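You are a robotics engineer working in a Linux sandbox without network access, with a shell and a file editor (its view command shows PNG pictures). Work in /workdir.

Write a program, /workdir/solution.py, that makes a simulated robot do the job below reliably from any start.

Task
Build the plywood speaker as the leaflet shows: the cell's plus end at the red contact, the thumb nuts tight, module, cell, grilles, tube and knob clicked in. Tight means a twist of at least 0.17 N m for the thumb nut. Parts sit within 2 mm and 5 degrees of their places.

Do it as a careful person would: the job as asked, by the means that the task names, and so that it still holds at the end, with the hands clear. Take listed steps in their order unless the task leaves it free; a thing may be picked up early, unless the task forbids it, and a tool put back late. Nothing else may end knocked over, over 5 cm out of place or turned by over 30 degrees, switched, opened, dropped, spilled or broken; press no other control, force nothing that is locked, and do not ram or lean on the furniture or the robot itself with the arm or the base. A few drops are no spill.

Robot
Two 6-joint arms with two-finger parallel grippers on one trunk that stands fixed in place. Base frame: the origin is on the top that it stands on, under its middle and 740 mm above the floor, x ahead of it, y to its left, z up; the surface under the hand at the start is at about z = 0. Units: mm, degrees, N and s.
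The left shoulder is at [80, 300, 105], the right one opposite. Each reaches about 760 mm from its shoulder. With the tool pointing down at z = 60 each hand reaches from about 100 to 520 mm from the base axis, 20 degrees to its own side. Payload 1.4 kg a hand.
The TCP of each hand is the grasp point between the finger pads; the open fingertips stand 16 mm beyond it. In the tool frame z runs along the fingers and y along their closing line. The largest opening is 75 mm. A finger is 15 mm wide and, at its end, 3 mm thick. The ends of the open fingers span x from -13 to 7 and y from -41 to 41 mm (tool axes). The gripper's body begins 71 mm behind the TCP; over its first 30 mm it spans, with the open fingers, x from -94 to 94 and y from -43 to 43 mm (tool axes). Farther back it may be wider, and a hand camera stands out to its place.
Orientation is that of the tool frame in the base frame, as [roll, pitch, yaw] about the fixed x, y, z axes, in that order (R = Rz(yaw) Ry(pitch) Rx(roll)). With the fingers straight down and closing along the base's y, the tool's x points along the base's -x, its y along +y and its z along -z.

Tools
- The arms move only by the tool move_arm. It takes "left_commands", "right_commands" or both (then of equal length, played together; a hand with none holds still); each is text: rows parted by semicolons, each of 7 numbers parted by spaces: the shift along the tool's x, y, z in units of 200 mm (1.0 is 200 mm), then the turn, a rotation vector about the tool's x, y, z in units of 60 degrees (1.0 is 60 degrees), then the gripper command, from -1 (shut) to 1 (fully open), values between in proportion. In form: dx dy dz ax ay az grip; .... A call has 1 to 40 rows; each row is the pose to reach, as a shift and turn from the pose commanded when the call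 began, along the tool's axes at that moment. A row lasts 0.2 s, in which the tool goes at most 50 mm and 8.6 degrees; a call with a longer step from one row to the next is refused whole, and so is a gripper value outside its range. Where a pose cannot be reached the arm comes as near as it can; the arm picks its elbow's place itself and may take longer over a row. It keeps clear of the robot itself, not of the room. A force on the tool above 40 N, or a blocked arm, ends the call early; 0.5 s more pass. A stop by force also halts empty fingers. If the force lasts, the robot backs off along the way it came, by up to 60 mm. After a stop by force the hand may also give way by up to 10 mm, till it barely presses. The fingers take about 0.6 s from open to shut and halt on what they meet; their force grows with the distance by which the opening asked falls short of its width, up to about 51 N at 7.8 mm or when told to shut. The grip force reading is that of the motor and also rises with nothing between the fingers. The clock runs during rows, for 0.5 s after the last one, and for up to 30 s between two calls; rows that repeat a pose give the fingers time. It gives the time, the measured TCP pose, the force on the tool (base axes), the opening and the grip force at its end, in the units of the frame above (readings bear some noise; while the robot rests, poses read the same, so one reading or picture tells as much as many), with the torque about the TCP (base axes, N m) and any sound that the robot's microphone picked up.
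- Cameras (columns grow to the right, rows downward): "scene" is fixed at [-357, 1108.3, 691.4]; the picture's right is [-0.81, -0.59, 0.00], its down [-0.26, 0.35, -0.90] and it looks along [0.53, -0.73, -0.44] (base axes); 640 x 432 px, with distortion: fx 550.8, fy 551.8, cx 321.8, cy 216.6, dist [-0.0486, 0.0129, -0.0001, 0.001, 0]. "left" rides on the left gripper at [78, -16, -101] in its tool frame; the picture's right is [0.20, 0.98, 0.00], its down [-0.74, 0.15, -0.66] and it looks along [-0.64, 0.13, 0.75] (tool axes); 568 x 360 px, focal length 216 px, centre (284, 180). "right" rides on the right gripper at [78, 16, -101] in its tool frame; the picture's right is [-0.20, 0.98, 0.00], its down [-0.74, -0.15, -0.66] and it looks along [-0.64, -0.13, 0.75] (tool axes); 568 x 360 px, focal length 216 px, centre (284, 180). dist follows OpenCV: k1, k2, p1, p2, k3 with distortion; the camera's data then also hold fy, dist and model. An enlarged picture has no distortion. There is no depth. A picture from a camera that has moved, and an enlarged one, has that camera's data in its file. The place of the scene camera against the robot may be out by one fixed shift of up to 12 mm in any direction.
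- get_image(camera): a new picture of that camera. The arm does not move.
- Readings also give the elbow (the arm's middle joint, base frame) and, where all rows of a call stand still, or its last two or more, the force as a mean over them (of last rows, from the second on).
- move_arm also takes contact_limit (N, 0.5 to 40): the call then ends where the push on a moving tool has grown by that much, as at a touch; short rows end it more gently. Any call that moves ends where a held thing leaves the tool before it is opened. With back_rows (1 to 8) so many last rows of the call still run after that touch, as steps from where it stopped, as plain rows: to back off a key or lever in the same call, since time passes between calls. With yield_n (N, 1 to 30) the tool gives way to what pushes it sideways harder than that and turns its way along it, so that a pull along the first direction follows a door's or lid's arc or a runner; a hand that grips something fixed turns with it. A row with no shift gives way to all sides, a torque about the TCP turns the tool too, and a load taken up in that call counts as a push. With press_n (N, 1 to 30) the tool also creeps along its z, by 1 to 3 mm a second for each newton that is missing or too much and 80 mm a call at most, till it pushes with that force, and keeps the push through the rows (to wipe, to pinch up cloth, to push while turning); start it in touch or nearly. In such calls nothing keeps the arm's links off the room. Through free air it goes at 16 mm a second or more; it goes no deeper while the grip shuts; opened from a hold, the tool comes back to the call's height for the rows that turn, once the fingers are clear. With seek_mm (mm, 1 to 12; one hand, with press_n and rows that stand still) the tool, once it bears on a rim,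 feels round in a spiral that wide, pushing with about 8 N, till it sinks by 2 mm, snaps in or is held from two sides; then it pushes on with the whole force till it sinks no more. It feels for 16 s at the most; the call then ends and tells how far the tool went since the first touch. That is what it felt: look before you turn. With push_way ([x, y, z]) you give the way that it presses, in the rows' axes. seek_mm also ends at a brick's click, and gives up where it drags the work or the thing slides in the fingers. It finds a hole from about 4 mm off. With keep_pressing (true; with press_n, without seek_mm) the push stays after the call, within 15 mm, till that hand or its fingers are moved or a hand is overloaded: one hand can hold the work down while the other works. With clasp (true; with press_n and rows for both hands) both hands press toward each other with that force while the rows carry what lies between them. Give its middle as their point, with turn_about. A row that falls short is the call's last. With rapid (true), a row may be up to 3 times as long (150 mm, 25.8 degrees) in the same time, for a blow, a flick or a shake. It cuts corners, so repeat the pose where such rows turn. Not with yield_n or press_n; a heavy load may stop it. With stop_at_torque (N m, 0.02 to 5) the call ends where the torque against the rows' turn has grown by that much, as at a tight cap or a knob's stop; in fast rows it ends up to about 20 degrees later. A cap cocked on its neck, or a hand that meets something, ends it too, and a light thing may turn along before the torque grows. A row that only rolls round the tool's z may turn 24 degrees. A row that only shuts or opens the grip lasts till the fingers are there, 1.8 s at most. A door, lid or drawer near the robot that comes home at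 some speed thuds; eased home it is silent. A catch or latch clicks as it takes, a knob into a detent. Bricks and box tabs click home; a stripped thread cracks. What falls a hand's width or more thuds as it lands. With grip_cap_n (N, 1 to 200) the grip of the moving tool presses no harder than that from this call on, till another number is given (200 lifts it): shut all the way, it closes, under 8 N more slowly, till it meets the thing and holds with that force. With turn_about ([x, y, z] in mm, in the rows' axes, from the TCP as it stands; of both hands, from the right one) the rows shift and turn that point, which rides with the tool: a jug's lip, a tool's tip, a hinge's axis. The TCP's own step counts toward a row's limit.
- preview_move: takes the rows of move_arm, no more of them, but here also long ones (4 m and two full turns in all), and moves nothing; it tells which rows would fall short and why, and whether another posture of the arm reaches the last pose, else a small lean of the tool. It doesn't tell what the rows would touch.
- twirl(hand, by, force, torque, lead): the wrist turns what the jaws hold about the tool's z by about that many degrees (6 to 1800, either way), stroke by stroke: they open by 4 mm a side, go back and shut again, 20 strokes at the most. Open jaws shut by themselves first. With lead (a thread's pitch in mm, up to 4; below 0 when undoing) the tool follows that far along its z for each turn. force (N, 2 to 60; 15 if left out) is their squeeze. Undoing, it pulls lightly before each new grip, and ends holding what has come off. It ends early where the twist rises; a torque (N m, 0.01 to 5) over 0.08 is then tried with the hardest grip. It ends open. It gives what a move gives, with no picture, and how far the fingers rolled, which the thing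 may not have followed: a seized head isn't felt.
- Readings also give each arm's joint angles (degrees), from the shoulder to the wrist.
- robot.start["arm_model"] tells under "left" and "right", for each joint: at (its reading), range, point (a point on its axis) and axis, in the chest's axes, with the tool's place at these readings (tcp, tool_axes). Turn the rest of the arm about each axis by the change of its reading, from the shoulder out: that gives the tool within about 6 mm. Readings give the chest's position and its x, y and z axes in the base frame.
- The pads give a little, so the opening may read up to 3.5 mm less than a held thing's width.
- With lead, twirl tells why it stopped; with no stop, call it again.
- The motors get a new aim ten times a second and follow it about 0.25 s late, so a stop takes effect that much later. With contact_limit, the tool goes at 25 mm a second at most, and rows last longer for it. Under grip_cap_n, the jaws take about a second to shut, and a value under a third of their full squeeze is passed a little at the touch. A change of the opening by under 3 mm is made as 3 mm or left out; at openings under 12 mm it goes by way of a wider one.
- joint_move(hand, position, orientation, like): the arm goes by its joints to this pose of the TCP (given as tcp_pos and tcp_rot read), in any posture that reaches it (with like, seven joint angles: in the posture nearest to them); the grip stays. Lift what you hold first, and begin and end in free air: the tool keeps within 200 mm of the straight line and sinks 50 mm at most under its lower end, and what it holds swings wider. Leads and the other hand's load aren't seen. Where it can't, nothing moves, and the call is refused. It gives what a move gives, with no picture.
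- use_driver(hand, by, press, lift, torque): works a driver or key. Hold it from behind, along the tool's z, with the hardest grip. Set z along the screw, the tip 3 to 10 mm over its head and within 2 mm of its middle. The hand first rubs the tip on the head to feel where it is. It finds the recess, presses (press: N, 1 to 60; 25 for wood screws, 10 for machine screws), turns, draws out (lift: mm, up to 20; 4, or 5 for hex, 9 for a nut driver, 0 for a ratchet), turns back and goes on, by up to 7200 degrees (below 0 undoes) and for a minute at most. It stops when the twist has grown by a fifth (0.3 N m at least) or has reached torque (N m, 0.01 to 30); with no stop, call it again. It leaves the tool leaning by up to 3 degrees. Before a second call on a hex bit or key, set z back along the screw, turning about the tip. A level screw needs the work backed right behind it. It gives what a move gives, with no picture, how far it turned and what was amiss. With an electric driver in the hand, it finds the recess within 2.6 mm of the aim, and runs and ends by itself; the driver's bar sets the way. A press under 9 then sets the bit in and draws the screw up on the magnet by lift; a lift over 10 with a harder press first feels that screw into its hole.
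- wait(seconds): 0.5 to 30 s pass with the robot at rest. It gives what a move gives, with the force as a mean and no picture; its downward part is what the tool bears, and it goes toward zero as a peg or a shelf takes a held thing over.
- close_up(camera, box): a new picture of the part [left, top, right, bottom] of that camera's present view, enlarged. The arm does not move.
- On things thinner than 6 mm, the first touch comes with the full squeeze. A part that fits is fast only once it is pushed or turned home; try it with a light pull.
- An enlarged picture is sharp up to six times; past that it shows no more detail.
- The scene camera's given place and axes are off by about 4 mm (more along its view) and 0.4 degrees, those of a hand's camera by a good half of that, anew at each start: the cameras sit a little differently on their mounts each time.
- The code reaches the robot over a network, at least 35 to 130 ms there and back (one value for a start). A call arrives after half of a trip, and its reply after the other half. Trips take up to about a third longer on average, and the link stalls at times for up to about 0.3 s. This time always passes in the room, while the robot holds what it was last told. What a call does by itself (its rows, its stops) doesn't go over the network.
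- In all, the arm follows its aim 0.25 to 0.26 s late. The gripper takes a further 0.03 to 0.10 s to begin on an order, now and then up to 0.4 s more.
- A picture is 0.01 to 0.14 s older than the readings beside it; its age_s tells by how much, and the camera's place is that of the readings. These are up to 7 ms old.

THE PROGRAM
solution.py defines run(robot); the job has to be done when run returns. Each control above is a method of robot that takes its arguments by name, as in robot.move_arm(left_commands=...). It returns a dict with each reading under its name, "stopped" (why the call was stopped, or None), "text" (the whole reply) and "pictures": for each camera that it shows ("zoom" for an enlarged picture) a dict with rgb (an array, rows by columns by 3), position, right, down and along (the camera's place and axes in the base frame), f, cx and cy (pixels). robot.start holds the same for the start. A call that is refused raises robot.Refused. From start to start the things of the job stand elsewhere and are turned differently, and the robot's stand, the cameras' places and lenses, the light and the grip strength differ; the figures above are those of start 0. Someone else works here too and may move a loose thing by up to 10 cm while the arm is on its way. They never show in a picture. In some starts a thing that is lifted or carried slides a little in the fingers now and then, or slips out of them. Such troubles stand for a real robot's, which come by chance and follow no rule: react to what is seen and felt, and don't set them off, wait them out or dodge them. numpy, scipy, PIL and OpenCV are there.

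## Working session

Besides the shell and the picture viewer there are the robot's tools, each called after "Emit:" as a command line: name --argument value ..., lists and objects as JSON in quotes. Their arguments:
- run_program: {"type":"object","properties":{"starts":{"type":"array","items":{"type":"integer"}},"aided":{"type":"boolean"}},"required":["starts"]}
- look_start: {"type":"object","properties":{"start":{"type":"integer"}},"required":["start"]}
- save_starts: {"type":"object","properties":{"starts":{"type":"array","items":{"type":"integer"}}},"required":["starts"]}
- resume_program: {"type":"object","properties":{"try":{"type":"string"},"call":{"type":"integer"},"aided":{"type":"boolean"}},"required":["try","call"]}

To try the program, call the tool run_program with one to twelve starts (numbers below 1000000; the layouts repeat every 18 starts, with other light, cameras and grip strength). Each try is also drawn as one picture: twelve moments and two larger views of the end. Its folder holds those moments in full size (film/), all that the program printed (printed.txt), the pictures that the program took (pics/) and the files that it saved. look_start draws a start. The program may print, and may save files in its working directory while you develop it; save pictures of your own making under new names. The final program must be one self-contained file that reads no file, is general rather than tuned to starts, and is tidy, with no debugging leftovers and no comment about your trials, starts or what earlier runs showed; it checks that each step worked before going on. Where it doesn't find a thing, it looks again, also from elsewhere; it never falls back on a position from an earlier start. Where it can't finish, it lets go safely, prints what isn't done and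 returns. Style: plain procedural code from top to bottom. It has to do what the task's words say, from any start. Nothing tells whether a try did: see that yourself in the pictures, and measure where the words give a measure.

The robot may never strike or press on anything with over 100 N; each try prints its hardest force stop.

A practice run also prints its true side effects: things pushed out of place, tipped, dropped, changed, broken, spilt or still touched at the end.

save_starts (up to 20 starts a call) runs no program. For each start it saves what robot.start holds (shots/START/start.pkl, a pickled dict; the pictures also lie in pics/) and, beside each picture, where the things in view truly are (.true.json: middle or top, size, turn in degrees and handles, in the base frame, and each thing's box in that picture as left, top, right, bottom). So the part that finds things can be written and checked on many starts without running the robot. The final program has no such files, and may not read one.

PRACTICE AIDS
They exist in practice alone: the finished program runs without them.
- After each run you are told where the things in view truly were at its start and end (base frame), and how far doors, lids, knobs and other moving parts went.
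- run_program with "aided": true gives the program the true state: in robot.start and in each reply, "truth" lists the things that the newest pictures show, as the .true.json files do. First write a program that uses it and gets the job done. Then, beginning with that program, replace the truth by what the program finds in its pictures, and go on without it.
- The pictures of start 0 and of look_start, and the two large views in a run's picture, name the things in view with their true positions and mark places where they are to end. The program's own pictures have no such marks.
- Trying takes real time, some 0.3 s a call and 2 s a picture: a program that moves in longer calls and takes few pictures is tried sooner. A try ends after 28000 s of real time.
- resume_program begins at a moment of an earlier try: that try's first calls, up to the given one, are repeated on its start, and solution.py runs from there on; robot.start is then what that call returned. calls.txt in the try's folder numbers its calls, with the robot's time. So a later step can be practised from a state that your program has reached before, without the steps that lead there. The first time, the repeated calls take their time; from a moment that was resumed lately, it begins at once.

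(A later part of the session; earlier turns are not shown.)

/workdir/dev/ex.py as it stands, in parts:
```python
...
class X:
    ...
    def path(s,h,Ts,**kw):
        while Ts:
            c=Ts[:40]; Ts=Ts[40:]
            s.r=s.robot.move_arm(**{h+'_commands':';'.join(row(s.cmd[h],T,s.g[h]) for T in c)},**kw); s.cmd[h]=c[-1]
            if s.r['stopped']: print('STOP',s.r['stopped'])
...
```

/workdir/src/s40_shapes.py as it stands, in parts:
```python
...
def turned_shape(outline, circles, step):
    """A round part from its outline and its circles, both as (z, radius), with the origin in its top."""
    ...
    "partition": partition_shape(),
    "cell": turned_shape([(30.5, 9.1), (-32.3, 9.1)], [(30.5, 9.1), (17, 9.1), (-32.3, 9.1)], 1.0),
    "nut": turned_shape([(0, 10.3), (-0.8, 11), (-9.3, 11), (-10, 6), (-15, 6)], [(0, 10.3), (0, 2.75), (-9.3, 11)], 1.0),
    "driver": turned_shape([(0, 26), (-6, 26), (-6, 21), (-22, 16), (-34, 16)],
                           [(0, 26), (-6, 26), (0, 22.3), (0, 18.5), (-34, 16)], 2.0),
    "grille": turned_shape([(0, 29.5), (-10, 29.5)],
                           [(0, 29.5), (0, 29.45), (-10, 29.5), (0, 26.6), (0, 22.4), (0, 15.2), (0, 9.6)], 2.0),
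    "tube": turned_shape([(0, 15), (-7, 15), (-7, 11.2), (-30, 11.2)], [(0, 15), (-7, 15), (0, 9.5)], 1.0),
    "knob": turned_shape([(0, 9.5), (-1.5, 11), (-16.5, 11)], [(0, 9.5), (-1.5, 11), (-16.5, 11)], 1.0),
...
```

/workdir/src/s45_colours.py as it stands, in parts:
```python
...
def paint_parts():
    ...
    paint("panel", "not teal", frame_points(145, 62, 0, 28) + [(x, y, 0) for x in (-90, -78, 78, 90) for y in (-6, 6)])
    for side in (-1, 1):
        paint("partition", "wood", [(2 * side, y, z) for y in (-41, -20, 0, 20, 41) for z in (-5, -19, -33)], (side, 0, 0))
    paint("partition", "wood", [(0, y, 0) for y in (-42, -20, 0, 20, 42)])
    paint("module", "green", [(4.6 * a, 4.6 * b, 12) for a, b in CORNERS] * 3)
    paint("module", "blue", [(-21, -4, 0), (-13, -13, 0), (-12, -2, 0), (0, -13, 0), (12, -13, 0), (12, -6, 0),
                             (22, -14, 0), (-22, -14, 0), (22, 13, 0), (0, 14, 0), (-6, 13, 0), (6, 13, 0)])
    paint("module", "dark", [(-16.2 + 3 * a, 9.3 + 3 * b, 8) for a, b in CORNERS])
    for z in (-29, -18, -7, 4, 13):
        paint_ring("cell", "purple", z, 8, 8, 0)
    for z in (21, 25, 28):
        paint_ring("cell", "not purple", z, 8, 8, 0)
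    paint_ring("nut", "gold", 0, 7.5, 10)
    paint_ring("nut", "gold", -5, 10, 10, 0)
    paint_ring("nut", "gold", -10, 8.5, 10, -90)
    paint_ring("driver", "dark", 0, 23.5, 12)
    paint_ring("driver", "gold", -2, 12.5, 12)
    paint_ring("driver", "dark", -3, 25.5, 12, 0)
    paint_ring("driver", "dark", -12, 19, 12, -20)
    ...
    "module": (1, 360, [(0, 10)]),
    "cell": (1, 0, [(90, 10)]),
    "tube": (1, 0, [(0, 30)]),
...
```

```bash
cd /workdir; cat src/s60_see.py src/s65_survey.py
```

```text
# ---------------------------------------------------------------- seeing

def new_thing(kind, frame="base", T=np.eye(4)):
    return SimpleNamespace(kind=kind, frame=frame, pose=T, merit=0.0, done=False, shunned=[], misses=0, seat=None, home=None)


def frame_pose(w, frame):
    if frame in SIDE:
        return true_tool(w.arms[frame])
    return np.eye(4) if frame == "base" else pose_of(w, w.marks[frame])


def pose_of(w, thing):
    """A thing's pose in the base frame; it is kept in the frame of the board, cabinet or hand that has it."""
    return frame_pose(w, thing.frame) @ thing.pose


def set_pose(w, thing, T, frame):
    thing.frame, thing.pose = frame, inv(frame_pose(w, frame)) @ T


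def take_picture(w, hand, box=None):
    """A picture, or a close-up, with where its camera truly was and what the fingers hid."""
    arm = w.arms[hand]
    if box is None:
        pic = call(w, "get_image", camera=hand)["pictures"][hand]
    else:
        pic = call(w, "close_up", camera=hand, box=[float(v) for v in box])["pictures"]["zoom"]
    return dict(pic, hand=hand, balance=arm.balance, camera=true_camera(arm),
                fingers=(fingers_shape(arm.gap), inv(camera_mount(arm)), 0.8))


def zoom_on(w, hand, points, margin=8.0, most=3.6):
    """A close-up of these points of the base frame, or None if they are not in view."""
    seen = apply(inv(true_camera(w.arms[hand])), points)
    uv = seen[:, :2] / np.maximum(seen[:, 2:], 1) * 216 + [284, 180]
    pad = margin * 216 / max(np.median(seen[:, 2]), 40)
    low, high = np.clip(uv.min(0) - pad, 0, [568, 360]), np.clip(uv.max(0) + pad, 0, [568, 360])
    if (high - low).min() < 2 * pad:
        return None
    size = np.array([568, 360]) * max(((high - low) / [568, 360]).max(), 1 / most)
    corner = np.clip((low + high - size) / 2, 0, [568, 360] - size)
    return take_picture(w, hand, np.r_[corner, corner + size])


def bounds(shape):
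    corners = np.vstack(shape["corners"])
    middle = (corners.min(0) + corners.max(0)) / 2
    return middle, norm(corners - middle, axis=1).max()


def blockers(w, pic, shape, T, thing=None):
    """The fingers and the other things that may hide a shape at pose T in the camera's frame."""
    to_camera, found = inv(pic["camera"]), [pic["fingers"]]
    middle, radius = bounds(shape)
    target = apply(T, middle)
    for other in w.things:
        U = to_camera @ pose_of(w, other)
        centre, size = bounds(SHAPES[other.kind])
        centre = apply(U, centre)
        cone = sum(math.degrees(math.asin(min(1, r / norm(c)))) for r, c in ((radius, target), (size, centre)))
        if other is not thing and angle_between(centre, target) < cone:
            found.append((SHAPES[other.kind], U, -0.6 if other.kind in ("board", "speaker") else 0.3))
    return found


def colour_share(pic, shape, T, hiders):
    """How well the picture has the shape's colours where they should show."""
    eye, matches = inv(T)[:3, 3], []
    for colour, points, normals in shape["patches"]:
        uv = np.round(project(pic, apply(T, points))).astype(int)
        keep = (uv >= 0).all(1) & (uv < pic["rgb"].shape[1::-1]).all(1)
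        keep &= ((eye - points) * normals).sum(1) > 0.25 * norm(eye - points, axis=1)
        keep &= ~hidden(shape["solids"], eye, points + 2.5 * normals, -0.5)
        for other, U, margin in hiders:
            keep &= ~hidden(other["solids"], inv(U)[:3, 3], apply(inv(U) @ T, points), margin)
        matches += list(colour_map(pic, colour)[uv[keep, 1], uv[keep, 0]])
    return float(np.mean(matches)) if matches else 0.5


def fit_thing(w, pic, thing, T, spread):
    """Fit a thing near pose T of the base frame; the result also holds the pose found there."""
    camera, shape = pic["camera"], SHAPES[thing.kind]
    guess = inv(camera) @ T
    hiders = blockers(w, pic, shape, guess, thing)
    if thing.kind in ROUND:
        spread = spread * np.outer(*[[1, 1, 1, 1, 1, 0.01]] * 2)
    found = fit(pic, shape, guess, spread, hiders, 5 if thing.kind in SMALL_KINDS else 1)
    off = to_vector(inv(guess) @ found["T"])
    found["pose"], found["strain"] = camera @ found["T"], math.sqrt(off @ inv(spread) @ off)
    found["colour"] = colour_share(pic, shape, found["T"], hiders)
    return found


def spread_for(T, sigmas):
    """A covariance in the frame of pose T from sigmas along and about the base axes."""
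    R = np.kron(np.eye(2), T[:3, :3])
    return R.T @ np.diag(np.square(sigmas)) @ R


def calibrate_fingers(w, hand):
    """See where the open fingers stand in the hand's camera."""
    arm = w.arms[hand]
    pic = take_picture(w, hand, (160, 90, 408, 247))
    guess, H = expected(w, arm, "fingers")
    found = fit(pic, fingers_shape(arm.gap), guess, H @ w.cov @ H.T + 4 * FIT_FLOOR)
    if found["share"] > 0.35:
        learn(w, arm, "fingers", found)


def track(w, pic, name):
    """Fit a landmark where it is expected and learn from that. None: too little of it is in view."""
    arm, thing = w.arms[pic["hand"]], w.marks[name]
    guess, H = expected(w, arm, name)
    shape, pic["camera"] = SHAPES[thing.kind], true_camera(arm)
    if len(visible_edges(pic, shape, guess, blockers(w, pic, shape, guess, thing))[0]) < 40:
        return None
    doubt = H @ w.cov @ H.T
    found = fit_thing(w, pic, thing, thing.pose, 2 * doubt + np.diag(np.square([0.7, 0.7, 0.7, 0.3, 0.3, 0.3])))
    off = to_vector(inv(guess) @ found["T"])
    surprise = off @ inv(doubt + fit_noise(found)) @ off
    good = found["share"] > (0.3 if name == "board" else 0.42) and found["count"] > 25 and surprise < 60
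    if good:
        learn(w, arm, name, found)
        pic["camera"] = true_camera(arm)
    return good


def ground_height(w, xy):
    """The height of the mat or the table at these places."""
    if "board" not in w.marks:
        return np.zeros(len(xy))
    board = w.marks["board"].pose
    on_board = np.abs((xy - board[:2, 3]) @ board[:2, :2]) < [160, 360]
    return np.where(on_board.all(1), board[2, 3], 0.0)


def covered(w, pic, kinds):
    """A mask of what the gripper and the known things of these kinds cover in the picture."""
    mask = np.zeros(pic["rgb"].shape[:2], np.uint8)
    placed = [pic["fingers"][:2]]
    placed += [(SHAPES[t.kind], inv(pic["camera"]) @ pose_of(w, t)) for t in w.things if t.kind in kinds]
    for shape, T in placed:
        for corners in shape["corners"]:
            seen = apply(T, corners)
            if seen[:, 2].max() > 20:
                outline = np.clip(project(pic, seen), -20000, 20000).astype(np.int32)
                cv2.fillConvexPoly(mask, cv2.convexHull(outline), 1)
    return cv2.dilate(mask, np.ones((5, 5), np.uint8))


def blot(pic, mask, points, radius):
    """Mark in the mask what lies within so many mm of these points of the base frame."""
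    for point in apply(inv(pic["camera"]), points):
        cv2.circle(mask, project(pic, point).clip(-999, 1999).astype(int), int(radius * pic["f"] / max(point[2], 60)), 1, -1)


def look_up(pic, image, seen):
    """The image's values at points of the camera's frame; -1 outside the picture."""
    uv = project(pic, seen).astype(np.float32)
    flat = np.round(uv).astype(np.int32)
    inside = (flat >= 0).all(-1) & (flat < image.shape[::-1]).all(-1)
    return np.where(inside, image[flat[..., 1] * inside, flat[..., 0] * inside], -1)


def colour_votes(pic, shape, maps, R, places):
    """For the shape turned by R at each place: its patches' summed match, and how many show and should."""
    origins = apply(inv(pic["camera"]), places).astype(np.float32)
    R = (pic["camera"][:3, :3].T @ R).astype(np.float32)
    votes = np.zeros((3, len(places)))
    for colour, points, normals in shape["patches"]:
        values = look_up(pic, maps[colour], origins[:, None] + points.astype(np.float32) @ R.T)
        facing = origins @ (normals @ R.T).T < -0.25 * norm(origins, axis=1, keepdims=True)
        votes += [(facing * values.clip(0, 1)).sum(1), (facing & (values >= 0)).sum(1), facing.sum(1)]
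    return votes


def masked_maps(pic, shape, unseen):
    return {colour: np.where(unseen, -1, colour_map(pic, colour)) for colour, _, _ in shape["patches"]}


def ground_grid(w, area, step):
    places = np.mgrid[area[0]:area[1]:step, area[2]:area[3]:step].reshape(2, -1).T
    return np.c_[places, ground_height(w, places)]


def scan_large(w, pics, kind):
    """The pose at which these pictures together best show the board's, cabinet's or panel's colours."""
    shape, height = SHAPES[kind], KINDS[kind.replace("speaker", "cabinet")][2][0][1]
    places = ground_grid(w, (200, 440, -200, 240) if kind == "board" else (100, 520, -240, 280), 10)
    places[:, 2] = 11 * (kind != "board") + height
    maps = [masked_maps(pic, shape, covered(w, pic, []) | ((colour_map(pic, "plain") < 0.5) & (kind == "board"))) for pic in pics]
    best = (-1.0, None)
    for yaws in (np.arange(-3, 4, 3) if kind == "board" else np.arange(0, 180, 12), np.arange(-9, 10, 3)):
        if best[1] is not None:
            places, yaws = best[1][:3, 3] + np.mgrid[-16:17:4, -16:17:4, :1].reshape(3, -1).T, yaws + heading(best[1][:, 0])
        for yaw in yaws:
            match, shown, full = sum(colour_votes(pic, shape, m, rz(yaw), places) for pic, m in zip(pics, maps))
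            scores = (match - 0.62 * shown) / np.sqrt(shown + 0.05 * full + 1)
            if scores.max() > best[0]:
                best = (scores.max(), pose(rz(yaw), places[scores.argmax()]))
    return best[1]


def scan_small(w, pic, kind, rests):
    """Poses on the mat or table at which the picture has this kind's colours, the best first."""
    shape, main = SHAPES[kind], SHAPES[kind]["patches"][0][0]
    middle, radius = bounds(shape)
    unseen = covered(w, pic, [k for k in SHAPES if k != "board"])
    if main == "wood":
        blot(pic, unseen, apply(w.marks["board"].pose, frame_points(158, 358, -4, 4)), 8)
    if main == "dark":
        bars = [(x, y + side, z) for x in range(-48, 49, 4) for y in (200, 260) for side in (-4, 4) for z in (2, 9)]
        blot(pic, unseen, apply(w.marks["board"].pose, bars), 4)
    maps = masked_maps(pic, shape, unseen)
    from_main = cv2.distanceTransform((cv2.blur(maps[main], (5, 5)) < 0.5).astype(np.uint8), cv2.DIST_L2, 3)
    grid = ground_grid(w, (60, 620, -560, 600), 3 if radius < 25 else 4)
    grid = grid[apply(inv(w.marks["board"].pose), grid)[:, 0] < 225]
    ways = np.array([rz(a)[:, 0] for a in range(0, 360, 30)])
    results = []
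    for tilt, height in rests:
        places = grid + [0, 0, height]
        centres = apply(inv(pic["camera"]), places + [0, 0, (ry(tilt) @ middle)[2]])
        gaps = look_up(pic, from_main, centres) * centres[:, 2] / pic["f"]
        places = places[(gaps >= 0) & (gaps < 12) & (centres[:, 2] > 0)]
        turn = 360 if tilt % 180 else KINDS[kind][1]
        for yaw in np.arange(0, max(turn, 1), 15 if turn < 360 or tilt != 19 else 45) if len(places) else ():
            R = rz(yaw) @ ry(tilt)
            match, shown, full = colour_votes(pic, shape, maps, R, places)
            scores = match / np.maximum(shown, 0.8 * np.maximum(full, 1))
            top = np.flatnonzero(scores > 0.6)
            outline = apply(inv(pic["camera"]), places[top, None] + np.vstack(shape["corners"])[::2] @ R.T)
            outmost = np.argmax(outline / outline[..., 2:] @ ways.T, axis=1)
            halo = np.take_along_axis(outline, outmost[..., None], axis=1) + 4 * ways
            scores = scores[top] - 0.6 * look_up(pic, maps[main], halo).clip(0, 1).mean(1)
            results += [(scores[k], pose(R, places[top[k]])) for k in np.argsort(-scores)[:40] if scores[k] > 0.55]
    best = []
    for score, T in sorted(results, key=lambda result: -result[0]):
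        rivals = [U for _, U in best if norm(U[:2, 3] - T[:2, 3]) < radius]
        if len(best) < 8 and len(rivals) < 2 and all(norm(to_vector(inv(U) @ T)[3:]) > 17 for U in rivals):
            best.append((score, T))
    return [T for _, T in best]
# ---------------------------------------------------------------- finding the things

LANDMARKS = ("board", "panel", "cabinet")
SMALL_KINDS = [kind for kind in KINDS if kind not in LANDMARKS]
TILES = ((0, 0, 300, 190), (268, 0, 568, 190))
TURN_ROUND = pose(rz(180))
# Views of the left hand as x, y, z, yaw and tilt; the right hand's are their mirror images.
VIEWS = ((215, 140, 166, -20, 0), (300, 90, 150, -55, 8), (380, 200, 150, 0, 8), (390, 350, 150, 20, 8),
         (300, 270, 160, 0, 0), (215, 290, 160, 0, -12))
PARKED = (240, 370, 160, 10, 0)


def add_landmark(w, name, T):
    w.marks[name] = new_thing(name, "base", T)
    w.things.append(w.marks[name])
    loosen(w, name, {"board": [18, 18, 0.3, 0.02, 0.02, 2], "panel": [15, 15, 4, 0.08, 0.08, 5],
                     "cabinet": [15, 15, 3, 2, 2, 5]}[name], forget=True)


def standing_marks(w):
    return [name for name in LANDMARKS[::-1] if name in w.marks and w.marks[name].frame == "base"]


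def turned_round(w, pics, name):
    """Evidence that a landmark stands the other way round than is thought."""
    thing, evidence = w.marks[name], 0.0
    shape = SHAPES[thing.kind]
    for pic in pics:
        guess = inv(pic["camera"]) @ thing.pose
        hiders = blockers(w, pic, shape, guess, thing)
        for sign, T in ((-1, guess), (1, guess @ TURN_ROUND)):
            found = refine(pic, shape, T, T, np.diag([2, 2, 2, 20, 20, 20.0]), hiders, (1.5, 1.0))
            evidence += sign * found["count"] * (1 - 0.45 / max(found["share"], 0.01))
    return evidence


def turn_round(w, name):
    w.marks[name].pose = w.marks[name].pose @ TURN_ROUND
    signs = np.ones(100)
    signs[SLOTS[name]] = [-1, -1, 1, -1, -1, 1]
    w.cov = w.cov * np.outer(signs, signs)


def merit_of(found):
    return found["share"] * found["colour"] * min(1.0, 4.5 / max(found["strain"], 1)) ** 2


def middle_of(w, thing):
    return apply(pose_of(w, thing), bounds(SHAPES[thing.kind])[0])


def overlaps(w, thing):
    """Whether a thing would have its middle inside a known thing."""
    others = [t for t in w.things if t is not thing and t.kind != "board"]
    return any((planes[:, :3] @ apply(inv(pose_of(w, t)), middle_of(w, thing)) + planes[:, 3]).max() < 3
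               for t in others for planes in SHAPES[t.kind]["solids"])


def evidence_for(w, pics, thing):
    """What all the pictures that should show the thing say for it (above 0) or against it."""
    T, shape, total = pose_of(w, thing), SHAPES[thing.kind], 0.0
    for pic in pics:
        guess = inv(pic["camera"]) @ T
        shown = len(visible_edges(pic, shape, guess, blockers(w, pic, shape, guess, thing))[0])
        if shown > 40:
            found = fit_thing(w, pic, thing, T, spread_for(T, [2.5, 2.5, 1.5, 1.5, 1.5, 3]))
            total += min(shown / 120, 1) * (merit_of(found) - 0.52)
    return total


def find_in(w, pics, kind, rests):
    """Things of this kind that the pictures show and that are not yet known, the surest first."""
    sightings, distinct = [], []
    for pic in pics:
        for T in scan_small(w, pic, kind, rests):
            thing = new_thing(kind)
            found = fit_thing(w, pic, thing, T, spread_for(T, [4, 4, 1.5, 2.5, 2.5, 8]))
            set_pose(w, thing, found["pose"], "board")
            sightings.append((merit_of(found) * min(found["count"], 250) ** 0.3, thing))
    for _, thing in sorted(sightings, key=lambda sighting: -sighting[0]):
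        gaps = [norm(middle_of(w, thing) - middle_of(w, other)) for other in distinct]
        if min(gaps, default=99) > 5 and sum(gap < 20 for gap in gaps) < 2 and len(distinct) < KINDS[kind][0] * 2 + 5:
            distinct.append(thing)
            thing.merit = evidence_for(w, pics, thing)
    return sorted(distinct, key=lambda thing: -thing.merit)


def adopt(w, sightings):
    """Take on the surest sightings, as far as things of their kinds are missing."""
    for thing in sorted(sightings, key=lambda thing: -thing.merit):
        known = sum(other.kind == thing.kind for other in w.things)
        if thing.merit > 0.05 and known < KINDS[thing.kind][0] and not overlaps(w, thing):
            set_pose(w, thing, at_ease(w, thing, pose_of(w, thing)), "board")
            w.things.append(thing)


def replay(w, views):
    """Learn from the landmarks in pictures that were taken earlier, and note where their cameras were."""
    now, plays = w.reading, {hand: arm.play for hand, arm in w.arms.items()}
    for view in views:
        take_reading(w, view.reading)
        w.arms[view.hand].play = view.play
        for name in standing_marks(w):
            track(w, view.pics[0], name)
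        view.camera = inv(w.marks["board"].pose) @ true_camera(w.arms[view.hand])
    take_reading(w, now)
    for hand, arm in w.arms.items():
        arm.play = plays[hand]
    for view in views:
        for pic in view.pics:
            pic["camera"] = w.marks["board"].pose @ view.camera


def study_views(w, views):
    """Find the board, panel and cabinet in these views, and learn the arms' errors from them."""
    for name in LANDMARKS:
        add_landmark(w, name, scan_large(w, [view.pics[0] for view in views], name))
    first_doubt = w.cov.copy()
    replay(w, views)
    for name in ("panel", "cabinet"):
        if turned_round(w, [pic for view in views for pic in view.pics[1:]], name) > 0:
            turn_round(w, name)
    w.cov = 0.9 * w.cov + 0.1 * first_doubt
    replay(w, views[::-1])
    replay(w, views)


def view_pose(hand, view):
    x, y, z, yaw, tilt = view
    return tool((x, y * SIDE[hand], z), yaw * SIDE[hand], tilt)


def park(w, hand):
    arm = w.arms[hand]
    goal = joints_for(arm, view_pose(hand, PARKED))
    if np.abs(goal - arm.q).max() > 5:
        travel(w, hand, goal)


def reach(w, hand, goal):
    """Travel with the other hand out of the way, unless that one is holding the work down."""
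    if not w.arms[OTHER[hand]].bearing:
        park(w, OTHER[hand])
    travel(w, hand, goal)


def take_view(w, hand):
    arm, wide = w.arms[hand], take_picture(w, hand)
    if arm.balance is None:
        arm.balance = wide["balance"] = white_balance(wide)
    return SimpleNamespace(hand=hand, reading=w.reading, play=arm.play,
                           pics=[wide] + [take_picture(w, hand, box) for box in TILES])


def survey(w):
    """Look over the whole board with both hands and find all that belongs to the job."""
    views = []
    for hand, arm in w.arms.items():
        for view in VIEWS:
            travel(w, hand, joints_for(arm, view_pose(hand, view)))
            if view is VIEWS[0]:
                calibrate_fingers(w, hand)
            views.append(take_view(w, hand))
        park(w, hand)
    study_views(w, views)
    w.surveyed = True
    tiles = [pic for view in views for pic in view.pics[1:]]
    views.clear()
    for kinds in (SMALL_KINDS[:5], SMALL_KINDS[5:]):
        adopt(w, [thing for kind in kinds for thing in find_in(w, tiles, kind, KINDS[kind][2])])
```

```bash
cd /workdir; cat src/s85_nuts.py; sed -n 1,60p src/s35_filter.py; cat dev/harness.py dev/lg.sh dev/st.sh
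```

```text
# ---------------------------------------------------------------- screwing the nuts down

PITCH, TIGHT, HOLD = 0.8, 0.17, 18


def turned(axis, T, angle):
    """Tool pose T turned clockwise, as seen from above, about the z axis of a pose."""
    return axis @ pose(rz(-angle)) @ inv(axis) @ T


def turn_margin(arm, T):
    q = joints_for(arm, T)
    return min(room(q) - 1.5, 105 - abs(q[5]), own_gap(arm.hand, q, hand_points(40)) - 8)


def free_turn(arm, axis, T, way):
    """How far the tool can turn from pose T about the axis, clockwise (1) or back (-1)."""
    angle, before = 0, turn_margin(arm, T)
    while angle < 220:
        margin = turn_margin(arm, turned(axis, T, way * (angle + 5)))
        if margin < min(before, 0):
            break
        angle, before = angle + 5, margin
    return angle


def sweep(w, hand, axis, T, angle, pace, drop=0.0, force=0.0, **options):
    """Turn the tool from pose T about the axis, following a thread down by drop and bearing on it."""
    arm = w.arms[hand]
    path = [joints_for(arm, shift(z=-drop * part) @ turned(axis, T, angle * part)) for part in eased(int(abs(angle) / pace) + 3)]
    return follow(w, hand, path, pressing(arm, force), **options)


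def nut_axis(w, nut):
    return pose(w.marks["cabinet"].pose[:3, :3], pose_of(w, nut)[:3, 3])


def turning_grips(w, hand, nut):
    """Tool poses, in the nut's frame, that lie in about the longest stroke that the hand can make."""
    arm, axis, strokes = w.arms[hand], nut_axis(w, nut), []
    for yaw in range(0, 360, 30):
        T = tool(axis[:3, 3] + [0, 0, 5], yaw)
        if turn_margin(arm, T) > 0:
            strokes.append((free_turn(arm, axis, T, 1) + free_turn(arm, axis, T, -1), inv(pose_of(w, nut)) @ T))
    if not strokes:
        raise Trouble("the hand cannot turn the nut")
    longest = max(angle for angle, _ in strokes)
    return np.array([T for angle, T in strokes if angle > longest - 15])


def hold_down(w, hand, end):
    """Bear with shut fingers on one end of the speaker, so that it cannot turn with a nut."""
    arm, cabinet = w.arms[hand], w.marks["cabinet"]
    poses = [cabinet.pose @ tool((120 * end, 0, 21), yaw) for yaw in (90, 270, 75, 105, 255, 285)]
    _, T = best_pose(arm, obstacles(w, [cabinet]), np.array(poses), 0, 15)
    if T is None:
        raise Trouble("the hand cannot hold the speaker down")
    relation, arm.grip = inv(cabinet.pose) @ T, -1.0
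    reach(w, hand, raised(arm, joints_for(arm, T), 25))
    if "cabinet" not in look(w, hand):
        raise Gone(cabinet)
    straight(w, hand, shift(z=3) @ cabinet.pose @ relation)
    settle(w, hand, shift(z=3) @ cabinet.pose @ relation, 1.5, (0, 0, 16), (0.3, 0.3, 0.1))
    dip(w, hand, 5)
    push(w, hand, HOLD)
    arm.bearing = True


def keep_holding(w, hand):
    if w.reading[hand + "_ft_force"][2] < HOLD / 3:
        resync(w, hand)
        push(w, hand, HOLD)


def regrip(w, hand, nut, way=1):
    """Open the fingers, wind them up for a stroke this way, and grip the nut again where it is seen."""
    arm = w.arms[hand]
    open_to(w, hand, 42)
    if not arm.sure:
        resync(w, hand)
    axis, T = nut_axis(w, nut), true_tool(arm)
    sweep(w, hand, axis, T, -way * free_turn(arm, axis, T, -way), 20, rapid=True)
    loosen(w, "cabinet", [1, 1, 0, 0, 0, 0.5])
    sight_in_seat(w, hand, nut, 1.5)
    T = tool(pose_of(w, nut)[:3, 3] + [0, 0, 5], heading(-true_tool(arm)[:3, 0]))
    settle(w, hand, T, 0.7, (0, 0, 10), (0.3, 0.3, 0.02))
    open_to(w, hand, 0)
    if abs(arm.gap - 20.7) > 2.5:
        raise Trouble("the fingers missed the nut")


def stroke(w, hand, nut, way, pace=7.5, **options):
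    """Turn the gripped nut as far as the arm can. Returns whether the twist rose."""
    arm = w.arms[hand]
    axis, T = nut_axis(w, nut), true_tool(arm)
    angle = way * free_turn(arm, axis, T, way)
    return bool(sweep(w, hand, axis, T, angle, pace, angle * PITCH / 360, 2, rapid=pace > 8, **options))


def twist_on(w, hand):
    """The clockwise twist that the hand holds (N m): the lower of the reading and of what the wrist's lag shows."""
    arm = w.arms[hand]
    lag = SIDE[hand] * (arm.q - arm.aim)[5] - DRAG[0, 5]
    return min(w.reading[hand + "_moment"][2], math.degrees(lag * STIFFNESS[5]) / 1000)


def tighten(w, hand, nut):
    """Turn the gripped nut on in small steps, till it holds well over the twist asked. Returns the twist reached."""
    arm = w.arms[hand]
    axis, T, twists = nut_axis(w, nut), true_tool(arm), [0.0] * 3
    for angle in range(8, min(free_turn(arm, axis, T, 1), 160), 8):
        step = joints_for(arm, turned(axis, T, angle)) - arm.q
        send(w, hand, [at_rest(arm, arm.q) + led_by(arm, step) + pressing(arm, 3)] * 3)
        twists.append(twist_on(w, hand))
        if np.mean(twists[-3:]) > 1.85 * TIGHT or min(twists[-2:]) > 2.2 * TIGHT or angle > 40 and max(twists) < 0.1:
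            break
    relax(w, hand)
    return np.mean(sorted(twists)[-2:])


def screw_down(w, task):
    """Turn the nut that sits on its stud down and tight with the nearer hand, while the other holds the speaker."""
    nut = task.thing
    hand = "left" if pose_of(w, nut)[1, 3] > w.marks["cabinet"].pose[1, 3] else "right"
    hold_down(w, OTHER[hand], -np.sign(task.seat[0, 3]))
    _, T = hover_over(w, nut, turning_grips(w, hand, nut), 38, hands=[hand])
    straight(w, hand, T)
    heights, stiff = [], False
    for _ in range(30):
        regrip(w, hand, nut)
        keep_holding(w, OTHER[hand])
        heights.append(misfit(w, nut, task.seat, (0, 0, 0))[2])
        if stiff and tighten(w, hand, nut) > 1.6 * TIGHT:
            if min(heights[-3:]) < 2.5:
                clear_hands(w)
                return
            regrip(w, hand, nut, -1)
            stroke(w, hand, nut, -1)
            raise Trouble("the nut jams before it is down")
        far = min(heights) > 1.8 and not stiff
        stiff = stroke(w, hand, nut, 1, 17 if far else 7.5, stop_at_torque=0.25 if far else 0.15)
    raise Trouble("the nut does not get tight")
# ---------------------------------------------------------------- learning the arms' errors from landmarks

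SLOTS = {"left": slice(0, 41), "right": slice(41, 82), "board": slice(82, 88), "cabinet": slice(88, 94),
         "panel": slice(94, 100)}
FIT_FLOOR = np.diag(np.square([0.15, 0.15, 0.15, 0.06, 0.06, 0.06]))


def new_world(robot):
    """All that the program knows: the arms, the things found and one covariance for arms and landmarks."""
    w = SimpleNamespace(robot=robot, reading=robot.start, arms={}, things=[], marks={}, cov=np.eye(100),
                        surveyed=False, clicks=0, mirages=[], task=None)
    for hand in SIDE:
        T = read_pose(robot.start, hand)
        q = inverse(hand, T)
        w.arms[hand] = SimpleNamespace(hand=hand, q=q, aim=q, sure=False, play=np.zeros(6), grip=1.0, gap=75.0,
                                       held=None, bearing=False, balance=None, errors=ERROR_MEAN.copy(), drag=DRAG.copy(),
                                       mount=inv(T) @ picture_pose(robot.start["pictures"][hand]))
        w.cov[SLOTS[hand], SLOTS[hand]] = np.diag(ERROR_SIGMA ** 2)
    return w


def call(w, control, **arguments):
    """Use one of the robot's controls, and count the clicks that are heard, less the parts that pop out."""
    try:
        reply = getattr(w.robot, control)(**arguments)
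    except w.robot.Refused as refusal:
        for arm in w.arms.values():
            arm.aim, arm.sure = arm.q, False
        raise Trouble(f"{control} was refused: {refusal}") from refusal
    heard = reply["text"].partition("heard:")[2].partition("\n")[0]
    w.clicks += heard.count("snap") + heard.count("click") - heard.count("pop")
    return reply


def take_reading(w, reading):
    """Note the joints; the part of an arm's error that no model explains changes as the arm moves."""
    w.reading = reading
    for hand, arm in w.arms.items():
        q = inverse(hand, read_pose(reading, hand))
        kept = math.exp(-np.maximum(np.abs(q - arm.q) - 0.1, 0).sum() / 25)
        arm.play = np.clip(arm.play + (q - arm.q) / BACKLASH, -1, 1)
        arm.q, arm.gap = q, reading[hand + "_finger_gap"]
        stray = np.arange(100)[SLOTS[hand]][STRAY]
        arm.errors[STRAY] *= kept
        w.cov[stray] *= kept
        w.cov[:, stray] *= kept
        w.cov[stray, stray] += (1 - kept ** 2) * ERROR_SIGMA[STRAY] ** 2
    return reading


def loosen(w, name, sigmas, forget=False):
    """A landmark may have moved by so much; with forget, nothing else is known of it."""
    if forget:
        w.cov[SLOTS[name]] = 0
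        w.cov[:, SLOTS[name]] = 0
    w.cov[SLOTS[name], SLOTS[name]] += np.diag(np.square(sigmas))


def expected(w, arm, name):
    """The pose in the camera's frame of a landmark or of the fingers, and its derivatives by the unknowns."""
# dev wrapper: logging, annotated pictures, checkpoints
import sys,os,traceback; sys.path.insert(0,'/workdir/dev')
os.environ['OMP_NUM_THREADS']='1'; os.environ['OPENBLAS_NUM_THREADS']='1'
import lib
from lib import *
LOG=open('log.txt','a',buffering=1); N=dict(call=0,pic=0,depth=0)
def log(*a): print('[%d]'%N['call']+' '*N['depth'],*a,file=LOG)
def f(v,n=1): return '('+' '.join(('%.'+str(n)+'f')%x for x in np.ravel(v))+')'
class Spy:
    def __init__(s,r): s.r=r; s.start=r.start; s.Refused=r.Refused
    def __getattr__(s,k):
        fn=getattr(s.r,k)
        def g(**kw):
            out=fn(**kw); N['call']+=1; t=out.get('text','')
            snd=[l for l in t.split('\n') if any(x in l.lower() for x in('click','thud','crack','sound','heard','short','could not','reach'))]
            if out.get('stopped') or snd or k in('twirl',): log('   !',k,out.get('stopped'),snd, t if k=='twirl' and N.get('verbose') else '')
            return out
        return g
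def spy(name,after):
    fn=getattr(lib,name)
    def g(*a,**kw):
        N['depth']+=1
        try: r=fn(*a,**kw)
        finally: N['depth']-=1
        after(r,*a,**kw); return r
    setattr(lib,name,g)
def keep(pic,items,tag):
    N['pic']+=1; os.makedirs('dbg',exist_ok=True); cv2.imwrite('dbg/%03d_%s.jpg'%(N['pic'],tag),draw(pic,items),[1,88]); return N['pic']
def fit_log(r,w,pic,thing,T,spread):
    if not w.surveyed or N.get('quiet'): return
    n=keep(pic,[(SHAPES[thing.kind],r['T'],blockers(w,pic,SHAPES[thing.kind],r['T'],thing))],thing.kind)
    if thing.kind in SMALL_KINDS:
        names={id(s):k for k,s in SHAPES.items()}; arm=w.arms[pic['hand']]
        pickle.dump(dict(pic={k:v for k,v in pic.items() if k not in('tones','distances','colours','rgb','fingers')},jpg=cv2.imencode('.jpg',pic['rgb'],[1,97])[1],gap=arm.gap,T=r['T'],guess=inv(pic['camera'])@T,spread=spread,kind=thing.kind,frame=thing.frame,seat=thing.seat,board=w.marks['board'].pose,cabinet=pose_of(w,w.marks['cabinet']),tool=true_tool(arm),blockers=[(names.get(id(b[0]),'fingers'),b[1],b[2]) for b in blockers(w,pic,SHAPES[thing.kind],r['T'],thing)]),open('dbg/%03d.pkl'%n,'wb'))
    if not N.get('nofit'): log('fit#%d'%n,thing.kind,'z%.1f'%(pic['f']/216),'e%.2f c%.2f n%d s%.1f'%(r['share'],r['colour'],r['count'],r['strain']),'d',f(r['pose'][:3,3]-T[:3,3]),f(T[:3,:3]@to_vector(inv(T)@r['pose'])[3:]))
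spy('fit_thing',fit_log)
_find=lib.find_in
def quiet_find(*a):
    N['quiet']=1; r=_find(*a); N['quiet']=0; return r
lib.find_in=quiet_find
def tl(w,h): T=true_tool(w.arms[h]); return f(T[:3,3])
spy('settle',lambda r,w,h,T,tol,*a:log('settle',r,'tol',tol,f(true_tool(w.arms[h])[:3,3]-T[:3,3]),f(T[:3,:3]@to_vector(inv(T)@true_tool(w.arms[h]))[3:])))
spy('travel',lambda r,w,h,q:log('travel',h,tl(w,h),'q',f(w.arms[h].q,0),'miss',f(w.arms[h].q-q)) if w.surveyed else 0)
spy('open_to',lambda r,w,h,g,**k:log('open_to %.0f gap %.1f force %.0f'%(g,w.arms[h].gap,w.reading[h+'_finger_force'])))
spy('dip',lambda r,w,h,d:log('dip',d,tl(w,h),f(w.reading[h+'_ft_force'])))
spy('plan_move',lambda p,w,t,g,l:log('PLAN',t.kind,f(pose_of(w,t)[:3,3],0),p.hand,'cost %.1f'%p.cost,'lean %.0f'%angle_between(p.tool[:3,2],[0,0,-1]),'stop',None if p.stops is None else f(p.stops[0][:3,3],0),'t=%.0f'%w.reading['t']))
spy('measure_held',lambda r,w,h,pic=None:log('held',f(w.arms[h].held.pose[:3,3]),'z',f(w.arms[h].held.pose[:3,2],3),'gap %.1f'%w.arms[h].gap))
def things(w):
    for t in w.things: T=pose_of(w,t); log(t.kind,f(T[:3,3]),'yaw %.1f tilt %.1f merit %.1f'%(heading(T[:3,0]),angle_between(T[:3,2],[0,0,1]),t.merit))
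def save(w,tag):
    r=w.robot; w.robot=None; pickle.dump((w,dict(N,jobs=len(JOBS))),open(f'state_{tag}.pkl','wb')); w.robot=r; log('SAVED',tag,'call',N['call'],'t',w.reading['t'])
def load(robot,path):
    w,n=pickle.load(open(path,'rb')); w.robot=Spy(robot); N['call']=n['call']; [a.__dict__.setdefault('bearing',False) for a in w.arms.values()]; [t.__dict__.setdefault(k,None) for t in w.things for k in ('seat','home')]; del JOBS[:len(JOBS)-n.get('jobs',15)]; return w

def rel(w,thing,seat):
    T=inv(w.marks['cabinet'].pose)@pose_of(w,thing); return f(T[:3,3]-seat[:3,3],2)+f(seat[:3,:3]@to_vector(inv(seat)@T)[3:])
def snap(w,hand,pts,tag,margin=14):
    p=zoom_on(w,hand,pts,margin); N['pic']+=1; cv2.imwrite('dbg/%03d_%s.jpg'%(N['pic'],tag),draw(p,[]),[1,90]); log('snap',N['pic'],tag)
for nm in ('sink','push','shake'):
    if hasattr(lib,nm): spy(nm,lambda r,w,h,*a,nm=nm:log(nm,f([x for x in a if np.ndim(x)==0]),tl(w,h),'F',f(w.reading[h+'_ft_force']),'clicks',w.clicks))
spy('watch',lambda r,w,t,seat,*a:log('watch',rel(w,t,seat)))
spy('lower_in',lambda r,*a:log('lower_in',r))
spy('twist_on',lambda r,w,h:N.setdefault('tw',[]).append('%.2f/%.2f'%(r,w.reading[h+'_moment'][2])))
spy('tighten',lambda r,w,h,n:log('tighten %.2f'%r,' '.join(N.pop('tw',[])),'cab',f(w.marks['cabinet'].pose[:3,3]),'%.1f'%heading(w.marks['cabinet'].pose[:3,0])))
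spy('regrip',lambda r,w,h,n,*a:log('regrip nut',f(n.pose[:3,3]),'q6 %.0f'%w.arms[h].q[5],'wall %.0f'%(time.time()-T0),'hold',f(w.reading[OTHER[h]+'_ft_force'],0),'t %.0f'%w.reading['t']))
_settle=lib.settle; _send=lib.send
def send(w,h,aims,**k):
    r=_send(w,h,aims,**k)
    if 'trace' in N: N['trace'].append(w.arms[h].q.copy())
    return r
lib.send=send
def settle(w,h,T,tol,*a):
    N['trace']=[w.arms[h].q.copy()]
    try: r=_settle(w,h,T,tol,*a)
    finally: tr=N.pop('trace')
    if not r and norm(true_tool(w.arms[h])[:3,3]-T[:3,3])>2.5: g=joints_for(w.arms[h],T); log('TRACE goal',f(g,0),' '.join(f(q-g) for q in tr[:8]))
    return r
lib.settle=settle
def truth(w,names=None):
    tr=w.robot.get_image(camera='scene').get('truth')
    if tr is None: return
    for t in (tr if isinstance(tr,list) else tr.get('things',[])):
        if names is None or any(n in str(t.get('name','')) for n in names): log('TRUTH',t['name'],t['centre'],t['yaw'],t['tilt'],t['foot_top_z'])

JOBS=list_jobs()
def _print(*a): log('PRINT',*a); print('[%d]'%N['call'],*a)
lib.print=_print
_install=lib.install
def install(w,task):
    if not hasattr(task,'began'): task.began=1; save(w,'%02d'%(15-len(JOBS))); log('=====',task.kind,'t=%.0f'%w.reading['t'],'wall %.0f'%(time.time()-T0))
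    _install(w,task)
    if task.kind!='panel': log('FINAL',task.kind,rel(w,task.thing,task.seat@pose(rz(heading((inv(task.seat)@inv(w.marks['cabinet'].pose)@pose_of(w,task.thing))[:3,0])))))
lib.install=install; T0=time.time()
_survey=lib.survey
def survey(w):
    _study=lib.study_views
    def study(w,views): r=w.robot; w.robot=None; pickle.dump((w,views),open('views.pkl','wb')); w.robot=r; _study(w,views)
    lib.study_views=study; _survey(w); lib.study_views=_study; things(w); save(w,'survey')
lib.survey=survey
spy('find_small',lambda t,w,k,n:log('FOUND',k,f(pose_of(w,t)[:3,3]),'tilt %.0f merit %.2f'%(angle_between(pose_of(w,t)[:3,2],[0,0,1]),t.merit)))
spy('find_large',lambda t,w,k:log('FOUND',k,f(w.marks[k].pose[:3,3]),'%.1f'%heading(w.marks[k].pose[:3,0])))
def go(robot,state=None,nuts=True):
    if not nuts: lib.screw_down=lambda w,t:None
    w=load(robot,state) if state else new_world(Spy(robot))
    try: lib.build(w,JOBS)
    except Exception: log('PRINT CRASH',traceback.format_exc()); raise
    finally: log('END t=%.0f wall %.0f cpu %.0f'%(w.reading['t'],time.time()-T0,time.process_time())); save(w,'end')
#!/bin/bash
# lg.sh RUNPREFIX FROMPATTERN [all|fit]
d=$(ls -d /workdir/runs/$1* | tail -1)
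F='fit#|\] *held'; [ "$3" = fit ] && F='fit#[0-9]* (board|panel|cabinet|speaker)'; [ "$3" = all ] && F='xxxx'
awk -v p="$2" '$0~p{f=1} f' $d/log.txt | grep -Ev "$F" | cut -c1-150
#!/bin/bash
# st.sh RUN : short status of every start of a run
for d in /workdir/runs/$1*; do echo "## $(basename $d)"; grep -E "PRINT|FOUND|END|  ! .*(stopped|thud|crack|fell|short)" $d/log.txt | grep -v "torque grew" | cut -c1-${2:-140} | head -${3:-14}; done
```

```bash
cd /workdir; cat > /tmp/e1.py <<'EOF'
import sys; sys.path.insert(0,'dev'); from ed import *
sub('src/s40_shapes.py','[(30.5, 9.1), (17, 9.1), (-32.3, 9.1)]','[(30.5, 9.1), (14, 9.1), (-32.3, 9.1)]')
sub('src/s40_shapes.py','''turned_shape([(0, 26), (-6, 26), (-6, 21), (-22, 16), (-34, 16)],
                           [(0, 26), (-6, 26), (0, 22.3), (0, 18.5), (-34, 16)], 2.0)''','''turned_shape([(0, 25.9), (-5.9, 25.9), (-5.9, 21), (-22, 16), (-34, 16)],
                           [(0, 25.9), (-5.9, 25.9), (0, 22.3), (-0.4, 18.9), (-34, 16)], 2.0)''')
sub('src/s40_shapes.py','(-10, 29.5), (0, 26.6)','(-9.7, 29.5), (0, 26.6)')
sub('src/s40_shapes.py','(-7, 15), (0, 9.5)]','(-7, 15), (0, 8.9)]')
sub('src/s45_colours.py','"cell": (1, 0, [(90, 10)])','"cell": (1, 0, [(90, 11), (90, 9.1)])')
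sub('src/s45_colours.py','for z in (-29, -18, -7, 4, 13):','for z in (-29, -19, -9, 1, 10):')
sub('src/s45_colours.py','for z in (21, 25, 28):','for z in (18, 23, 28):')
EOF
python3 /tmp/e1.py; dev/lg.sh 040_start25 "===== nut" | awk -F'[][]' '$2>=300 && $2<=345' | head -50; echo ......;  dev/lg.sh 040_start25 "===== nut" | awk -F'[][]' '$2>=600 && $2<=660' | head -40
```

```text
[308] settle False tol 0.8 (-0.1 -0.7 -1.0) (-0.2 0.4 -0.1)
[309] open_to 0 gap 20.4 force 54
[312] travel right (203.4 129.0 120.4) q (67 39 53 85 89 105) miss (0.1 -0.8 0.5 -0.0 -0.1 0.2)
[314] watch (1.98 -0.84 25.83)(-0.3 0.5 -0.2)
[317] settle True tol 0.45 (-0.0 0.0 0.5) (0.2 0.0 1.3)
[319] PRINT trouble: the speaker is not where it was
[322]  travel right (225.6 -23.0 139.2) q (60 6 93 62 89 -3) miss (0.1 -0.0 0.1 0.0 0.2 0.3)
[327] FOUND cabinet (241.9 9.8 70.7) -92.0
[328] travel right (206.1 134.6 122.0) q (67 40 50 86 89 105) miss (-0.0 -0.7 -0.2 0.1 -0.1 0.1)
[330] watch (0.77 1.45 28.25)(0.1 1.8 -0.2)
[337] settle True tol 0.45 (0.1 -0.1 -0.2) (-0.0 0.4 -1.7)
[339] watch (0.15 0.02 12.29)(-0.2 0.3 -1.6)
[340]  dip 5.0 (205.2 134.3 101.2) (-1.1 -4.3 -0.7)
[341]  sink (1.5) (205.3 134.3 98.6) F (2.6 4.0 2.7) clicks 2
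[344]  watch (0.41 -0.83 5.21)(-0.1 0.4 -0.1)
[344] lower_in True
......
[601] watch (-0.27 -0.20 9.64)(0.6 0.9 1.2)
[608] settle False tol 0.45 (-0.2 0.0 -2.8) (0.7 -0.6 1.2)
[608] TRACE goal (75 42 54 76 106 -108) (0.1 -1.8 3.9 -3.2 0.3 -1.2) (0.2 -1.9 4.1 -3.4 0.4 -1.0) (0.2 -1.8 3.9 -3.3 0.4 -0.9) (0.2 -1.8 3.9 -3.3 0.4 
[610] watch (-0.08 -0.08 9.67)(0.7 1.0 1.2)
[611]  dip 5.0 (284.9 136.1 101.8) (0.3 -1.8 0.3)
[612]  sink (1.5) (285.1 136.0 100.9) F (-1.1 -4.9 -0.6) clicks 2
[613]  shake (0.7 3.0) (285.3 136.3 101.5) F (0.1 1.5 1.9) clicks 2
[614]  sink (1.5) (284.7 136.4 100.7) F (-1.2 -3.1 1.5) clicks 2
[615]  shake (1.2 3.0) (284.7 136.1 100.9) F (-0.2 -4.5 -1.5) clicks 2
[616]  sink (1.5) (284.8 136.4 100.8) F (-1.1 -3.7 -0.6) clicks 2
[619]  watch (0.18 1.12 8.03)(0.3 0.8 -0.5)
[619] lower_in False
[622] watch (-0.26 0.87 8.61)(-0.1 0.0 -0.5)
[628] settle False tol 0.45 (-0.3 0.1 -2.8) (0.2 0.7 -0.6)
[628] TRACE goal (75 42 54 76 106 -108) (-0.1 0.9 -0.7 0.2 -0.0 0.4) (-0.2 0.3 -0.1 -0.3 -0.2 1.5) (-0.2 0.3 -0.1 -0.0 -0.9 0.1) (-0.2 0.4 -0.3 0.2 -0
[630] PRINT trouble: the speaker is not where it was
[633]  travel right (248.1 3.4 146.2) q (60 7 91 57 90 -3) miss (-0.1 -0.3 -0.4 -5.4 1.4 -0.4)
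[639]  travel right (286.1 -392.3 159.7) q (-18 -9 104 70 93 -13) miss (0.2 -0.2 -0.8 -11.7 2.1 -0.6)
[640]  travel left (294.6 34.6 137.8) q (47 15 84 70 92 7) miss (-0.1 0.1 -0.0 0.1 -0.1 -0.1)
[646] FOUND cabinet (493.1 -157.0 64.5) -103.2
[647] travel left (240.5 369.2 160.9) q (-18 -7 103 87 91 -9) miss (0.3 -0.4 0.2 -0.1 0.3 -0.0)
[648] travel right (315.4 -387.8 92.9) q (-11 18 95 76 101 -6) miss (-1.7 -4.8 -5.8 5.0 10.9 -3.5)
[651]    ! move_arm stopped in row 8 (right hand): the force on the tool passed its limit at 41 N (the readings are from after the stop); the commande
[651] PRINT trouble: stopped in row 8 (right hand): the force on the tool passed its limit at 41 N (the readings are from after the stop); the command
[654] PRINT trouble: there is no place to set the nut down
[656] PRINT trouble: there is no place to set the nut down
[656] PRINT trouble: there is no place to set the nut down
[656] PRINT trouble: there is no place to set the nut down
[656] PRINT trouble: there is no place to set the nut down
[656] PRINT trouble: there is no place to set the nut down
[656] PRINT trouble: there is no place to set the nut down
[656] PRINT trouble: there is no place to set the nut down
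[656] PRINT Stopped: too many troubles. Not done: nut, nut, nut, driver, driver, grille, grille, knob, tube
[656] PRINT trouble: there is no place to set the nut down
[656] PRINT trouble: there is no place to set the nut down
[656] PRINT trouble: there is no place to set the nut down
[656] PRINT Not done: taking the hands clear
[656] END t=760 wall 2011 cpu 150
[656] SAVED end call 656 t 759.9
```

```bash
cd /workdir; dev/lg.sh 040_start25 "===== nut" all | awk -F'[][]' '$2>=570 && $2<=600' | grep -v "fit#.*\(board\|nut\)\|held" | cut -c1-130| head -20;  dev/lg.sh 040_start25 "===== nut" all | awk -F'[][]' '$2>=617 && $2<=630' | grep "fit#" | cut -c1-130; dev/lg.sh 040_start25 "===== part" all | awk -F'[][]' '$2>=313 && $2<=319' | grep "fit#" | cut -c1-130
```

```text
[570]  fit#324 speaker z3.5 e0.92 c1.00 n71 s2.6 d (0.4 0.7 1.5) (0.3 -0.1 0.1)
[570] watch (0.59 -0.18 10.11)(0.6 0.9 -1.6)
[575] settle False tol 0.45 (-0.5 -0.2 -2.6) (0.8 -0.2 -1.3)
[575] TRACE goal (75 43 54 76 106 -108) (0.2 -0.1 1.0 -1.1 0.5 1.9) (0.2 -0.1 1.3 -1.4 0.4 1.1) (0.2 -0.4 1.4 -1.4 0.3 1.9) (0.2 -
[576]  fit#326 speaker z1.0 e0.82 c1.00 n221 s2.3 d (0.5 0.4 0.5) (0.4 -0.0 0.5)
[577]  fit#328 speaker z3.5 e0.93 c1.00 n73 s2.7 d (0.4 0.8 1.2) (0.3 0.2 0.4)
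[577] watch (0.40 -0.47 9.75)(0.3 1.1 -1.3)
[589] settle False tol 0.45 (-0.3 0.3 -3.8) (0.3 -0.4 1.5)
[589] TRACE goal (75 42 54 76 106 -109) (0.1 -0.3 1.2 -1.3 0.1 1.5) (0.1 -0.3 1.2 -1.3 0.1 1.3) (0.1 -0.3 1.3 -1.3 0.1 1.2) (0.2 -
[590]  fit#330 speaker z1.0 e0.80 c1.00 n191 s3.1 d (-0.0 1.1 0.1) (0.0 -0.8 0.4)
[591]  fit#332 speaker z3.5 e0.92 c1.00 n68 s3.2 d (0.2 1.1 0.4) (0.2 -0.8 0.4)
[591] watch (-0.43 -0.10 9.01)(0.5 0.5 1.6)
[599] settle False tol 0.45 (-0.6 0.2 -2.8) (0.6 -0.6 1.2)
[599] TRACE goal (75 42 54 76 106 -108) (0.0 -1.4 3.4 -2.8 0.2 -1.6) (0.0 -1.5 3.3 -2.7 0.2 -0.9) (0.1 -1.6 3.6 -2.9 0.1 -1.3) (0.
[600]  fit#334 speaker z1.0 e0.80 c1.00 n196 s3.4 d (-0.5 1.1 0.9) (0.1 -0.8 0.3)
[618]   fit#342 speaker z1.0 e0.81 c1.00 n206 s2.0 d (0.3 1.2 -0.3) (0.0 -0.3 0.3)
[618]   fit#343 board z1.0 e0.89 c1.00 n211 s2.1 d (-0.5 -1.3 0.8) (-0.2 -0.1 -0.1)
[619]   fit#344 speaker z3.5 e0.92 c1.00 n70 s1.9 d (0.2 1.0 0.2) (0.2 -0.3 0.2)
[619]    fit#345 nut z3.5 e0.75 c1.00 n71 s1.9 d (0.4 -0.0 -0.4) (0.0 1.3 0.0)
[621]  fit#346 speaker z1.0 e0.80 c1.00 n206 s3.0 d (0.7 1.2 0.6) (-0.1 -0.3 0.7)
[621]  fit#347 board z1.0 e0.89 c1.00 n211 s2.4 d (-0.5 -1.6 0.9) (-0.1 -0.0 -0.1)
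[622]  fit#348 speaker z3.5 e0.92 c1.00 n70 s2.7 d (0.4 1.2 0.5) (0.2 -0.3 0.5)
[622]   fit#349 nut z3.5 e0.79 c1.00 n75 s1.7 d (0.4 -0.1 -0.3) (0.1 1.1 -0.0)
[629]  fit#350 speaker z1.0 e0.79 c1.00 n209 s3.9 d (-0.4 0.2 0.9) (0.2 -0.4 1.0)
[629]  fit#351 board z1.0 e0.90 c1.00 n227 s2.0 d (-0.1 -1.4 0.9) (-0.0 0.0 -0.1)
[630]  fit#352 speaker z3.5 e0.92 c1.00 n69 s4.2 d (-0.5 0.9 0.7) (0.4 -0.5 1.0)
[313]  fit#192 speaker z1.0 e0.78 c1.00 n228 s1.9 d (-0.6 0.9 1.0) (-0.4 0.0 0.0)
[313]  fit#193 board z1.0 e0.84 c0.88 n362 s1.5 d (-0.5 0.3 1.1) (-0.1 -0.2 -0.1)
[314]  fit#194 speaker z3.5 e0.89 c1.00 n167 s1.8 d (-0.1 0.1 1.2) (-0.2 0.3 -0.1)
[314]   fit#195 nut z3.5 e0.77 c0.93 n68 s1.0 d (0.3 -0.0 0.4) (-0.0 0.2 0.0)
[318]  fit#196 speaker z1.0 e0.74 c1.00 n201 s6.2 d (-0.4 4.5 0.9) (-0.9 0.1 -0.0)
[318]  fit#197 board z1.0 e0.85 c0.86 n355 s1.5 d (-0.9 0.7 -0.1) (0.1 -0.1 -0.0)
[319]  fit#198 speaker z3.5 e0.74 c1.00 n123 s4.6 d (0.2 3.3 0.4) (0.2 0.3 0.1)
```

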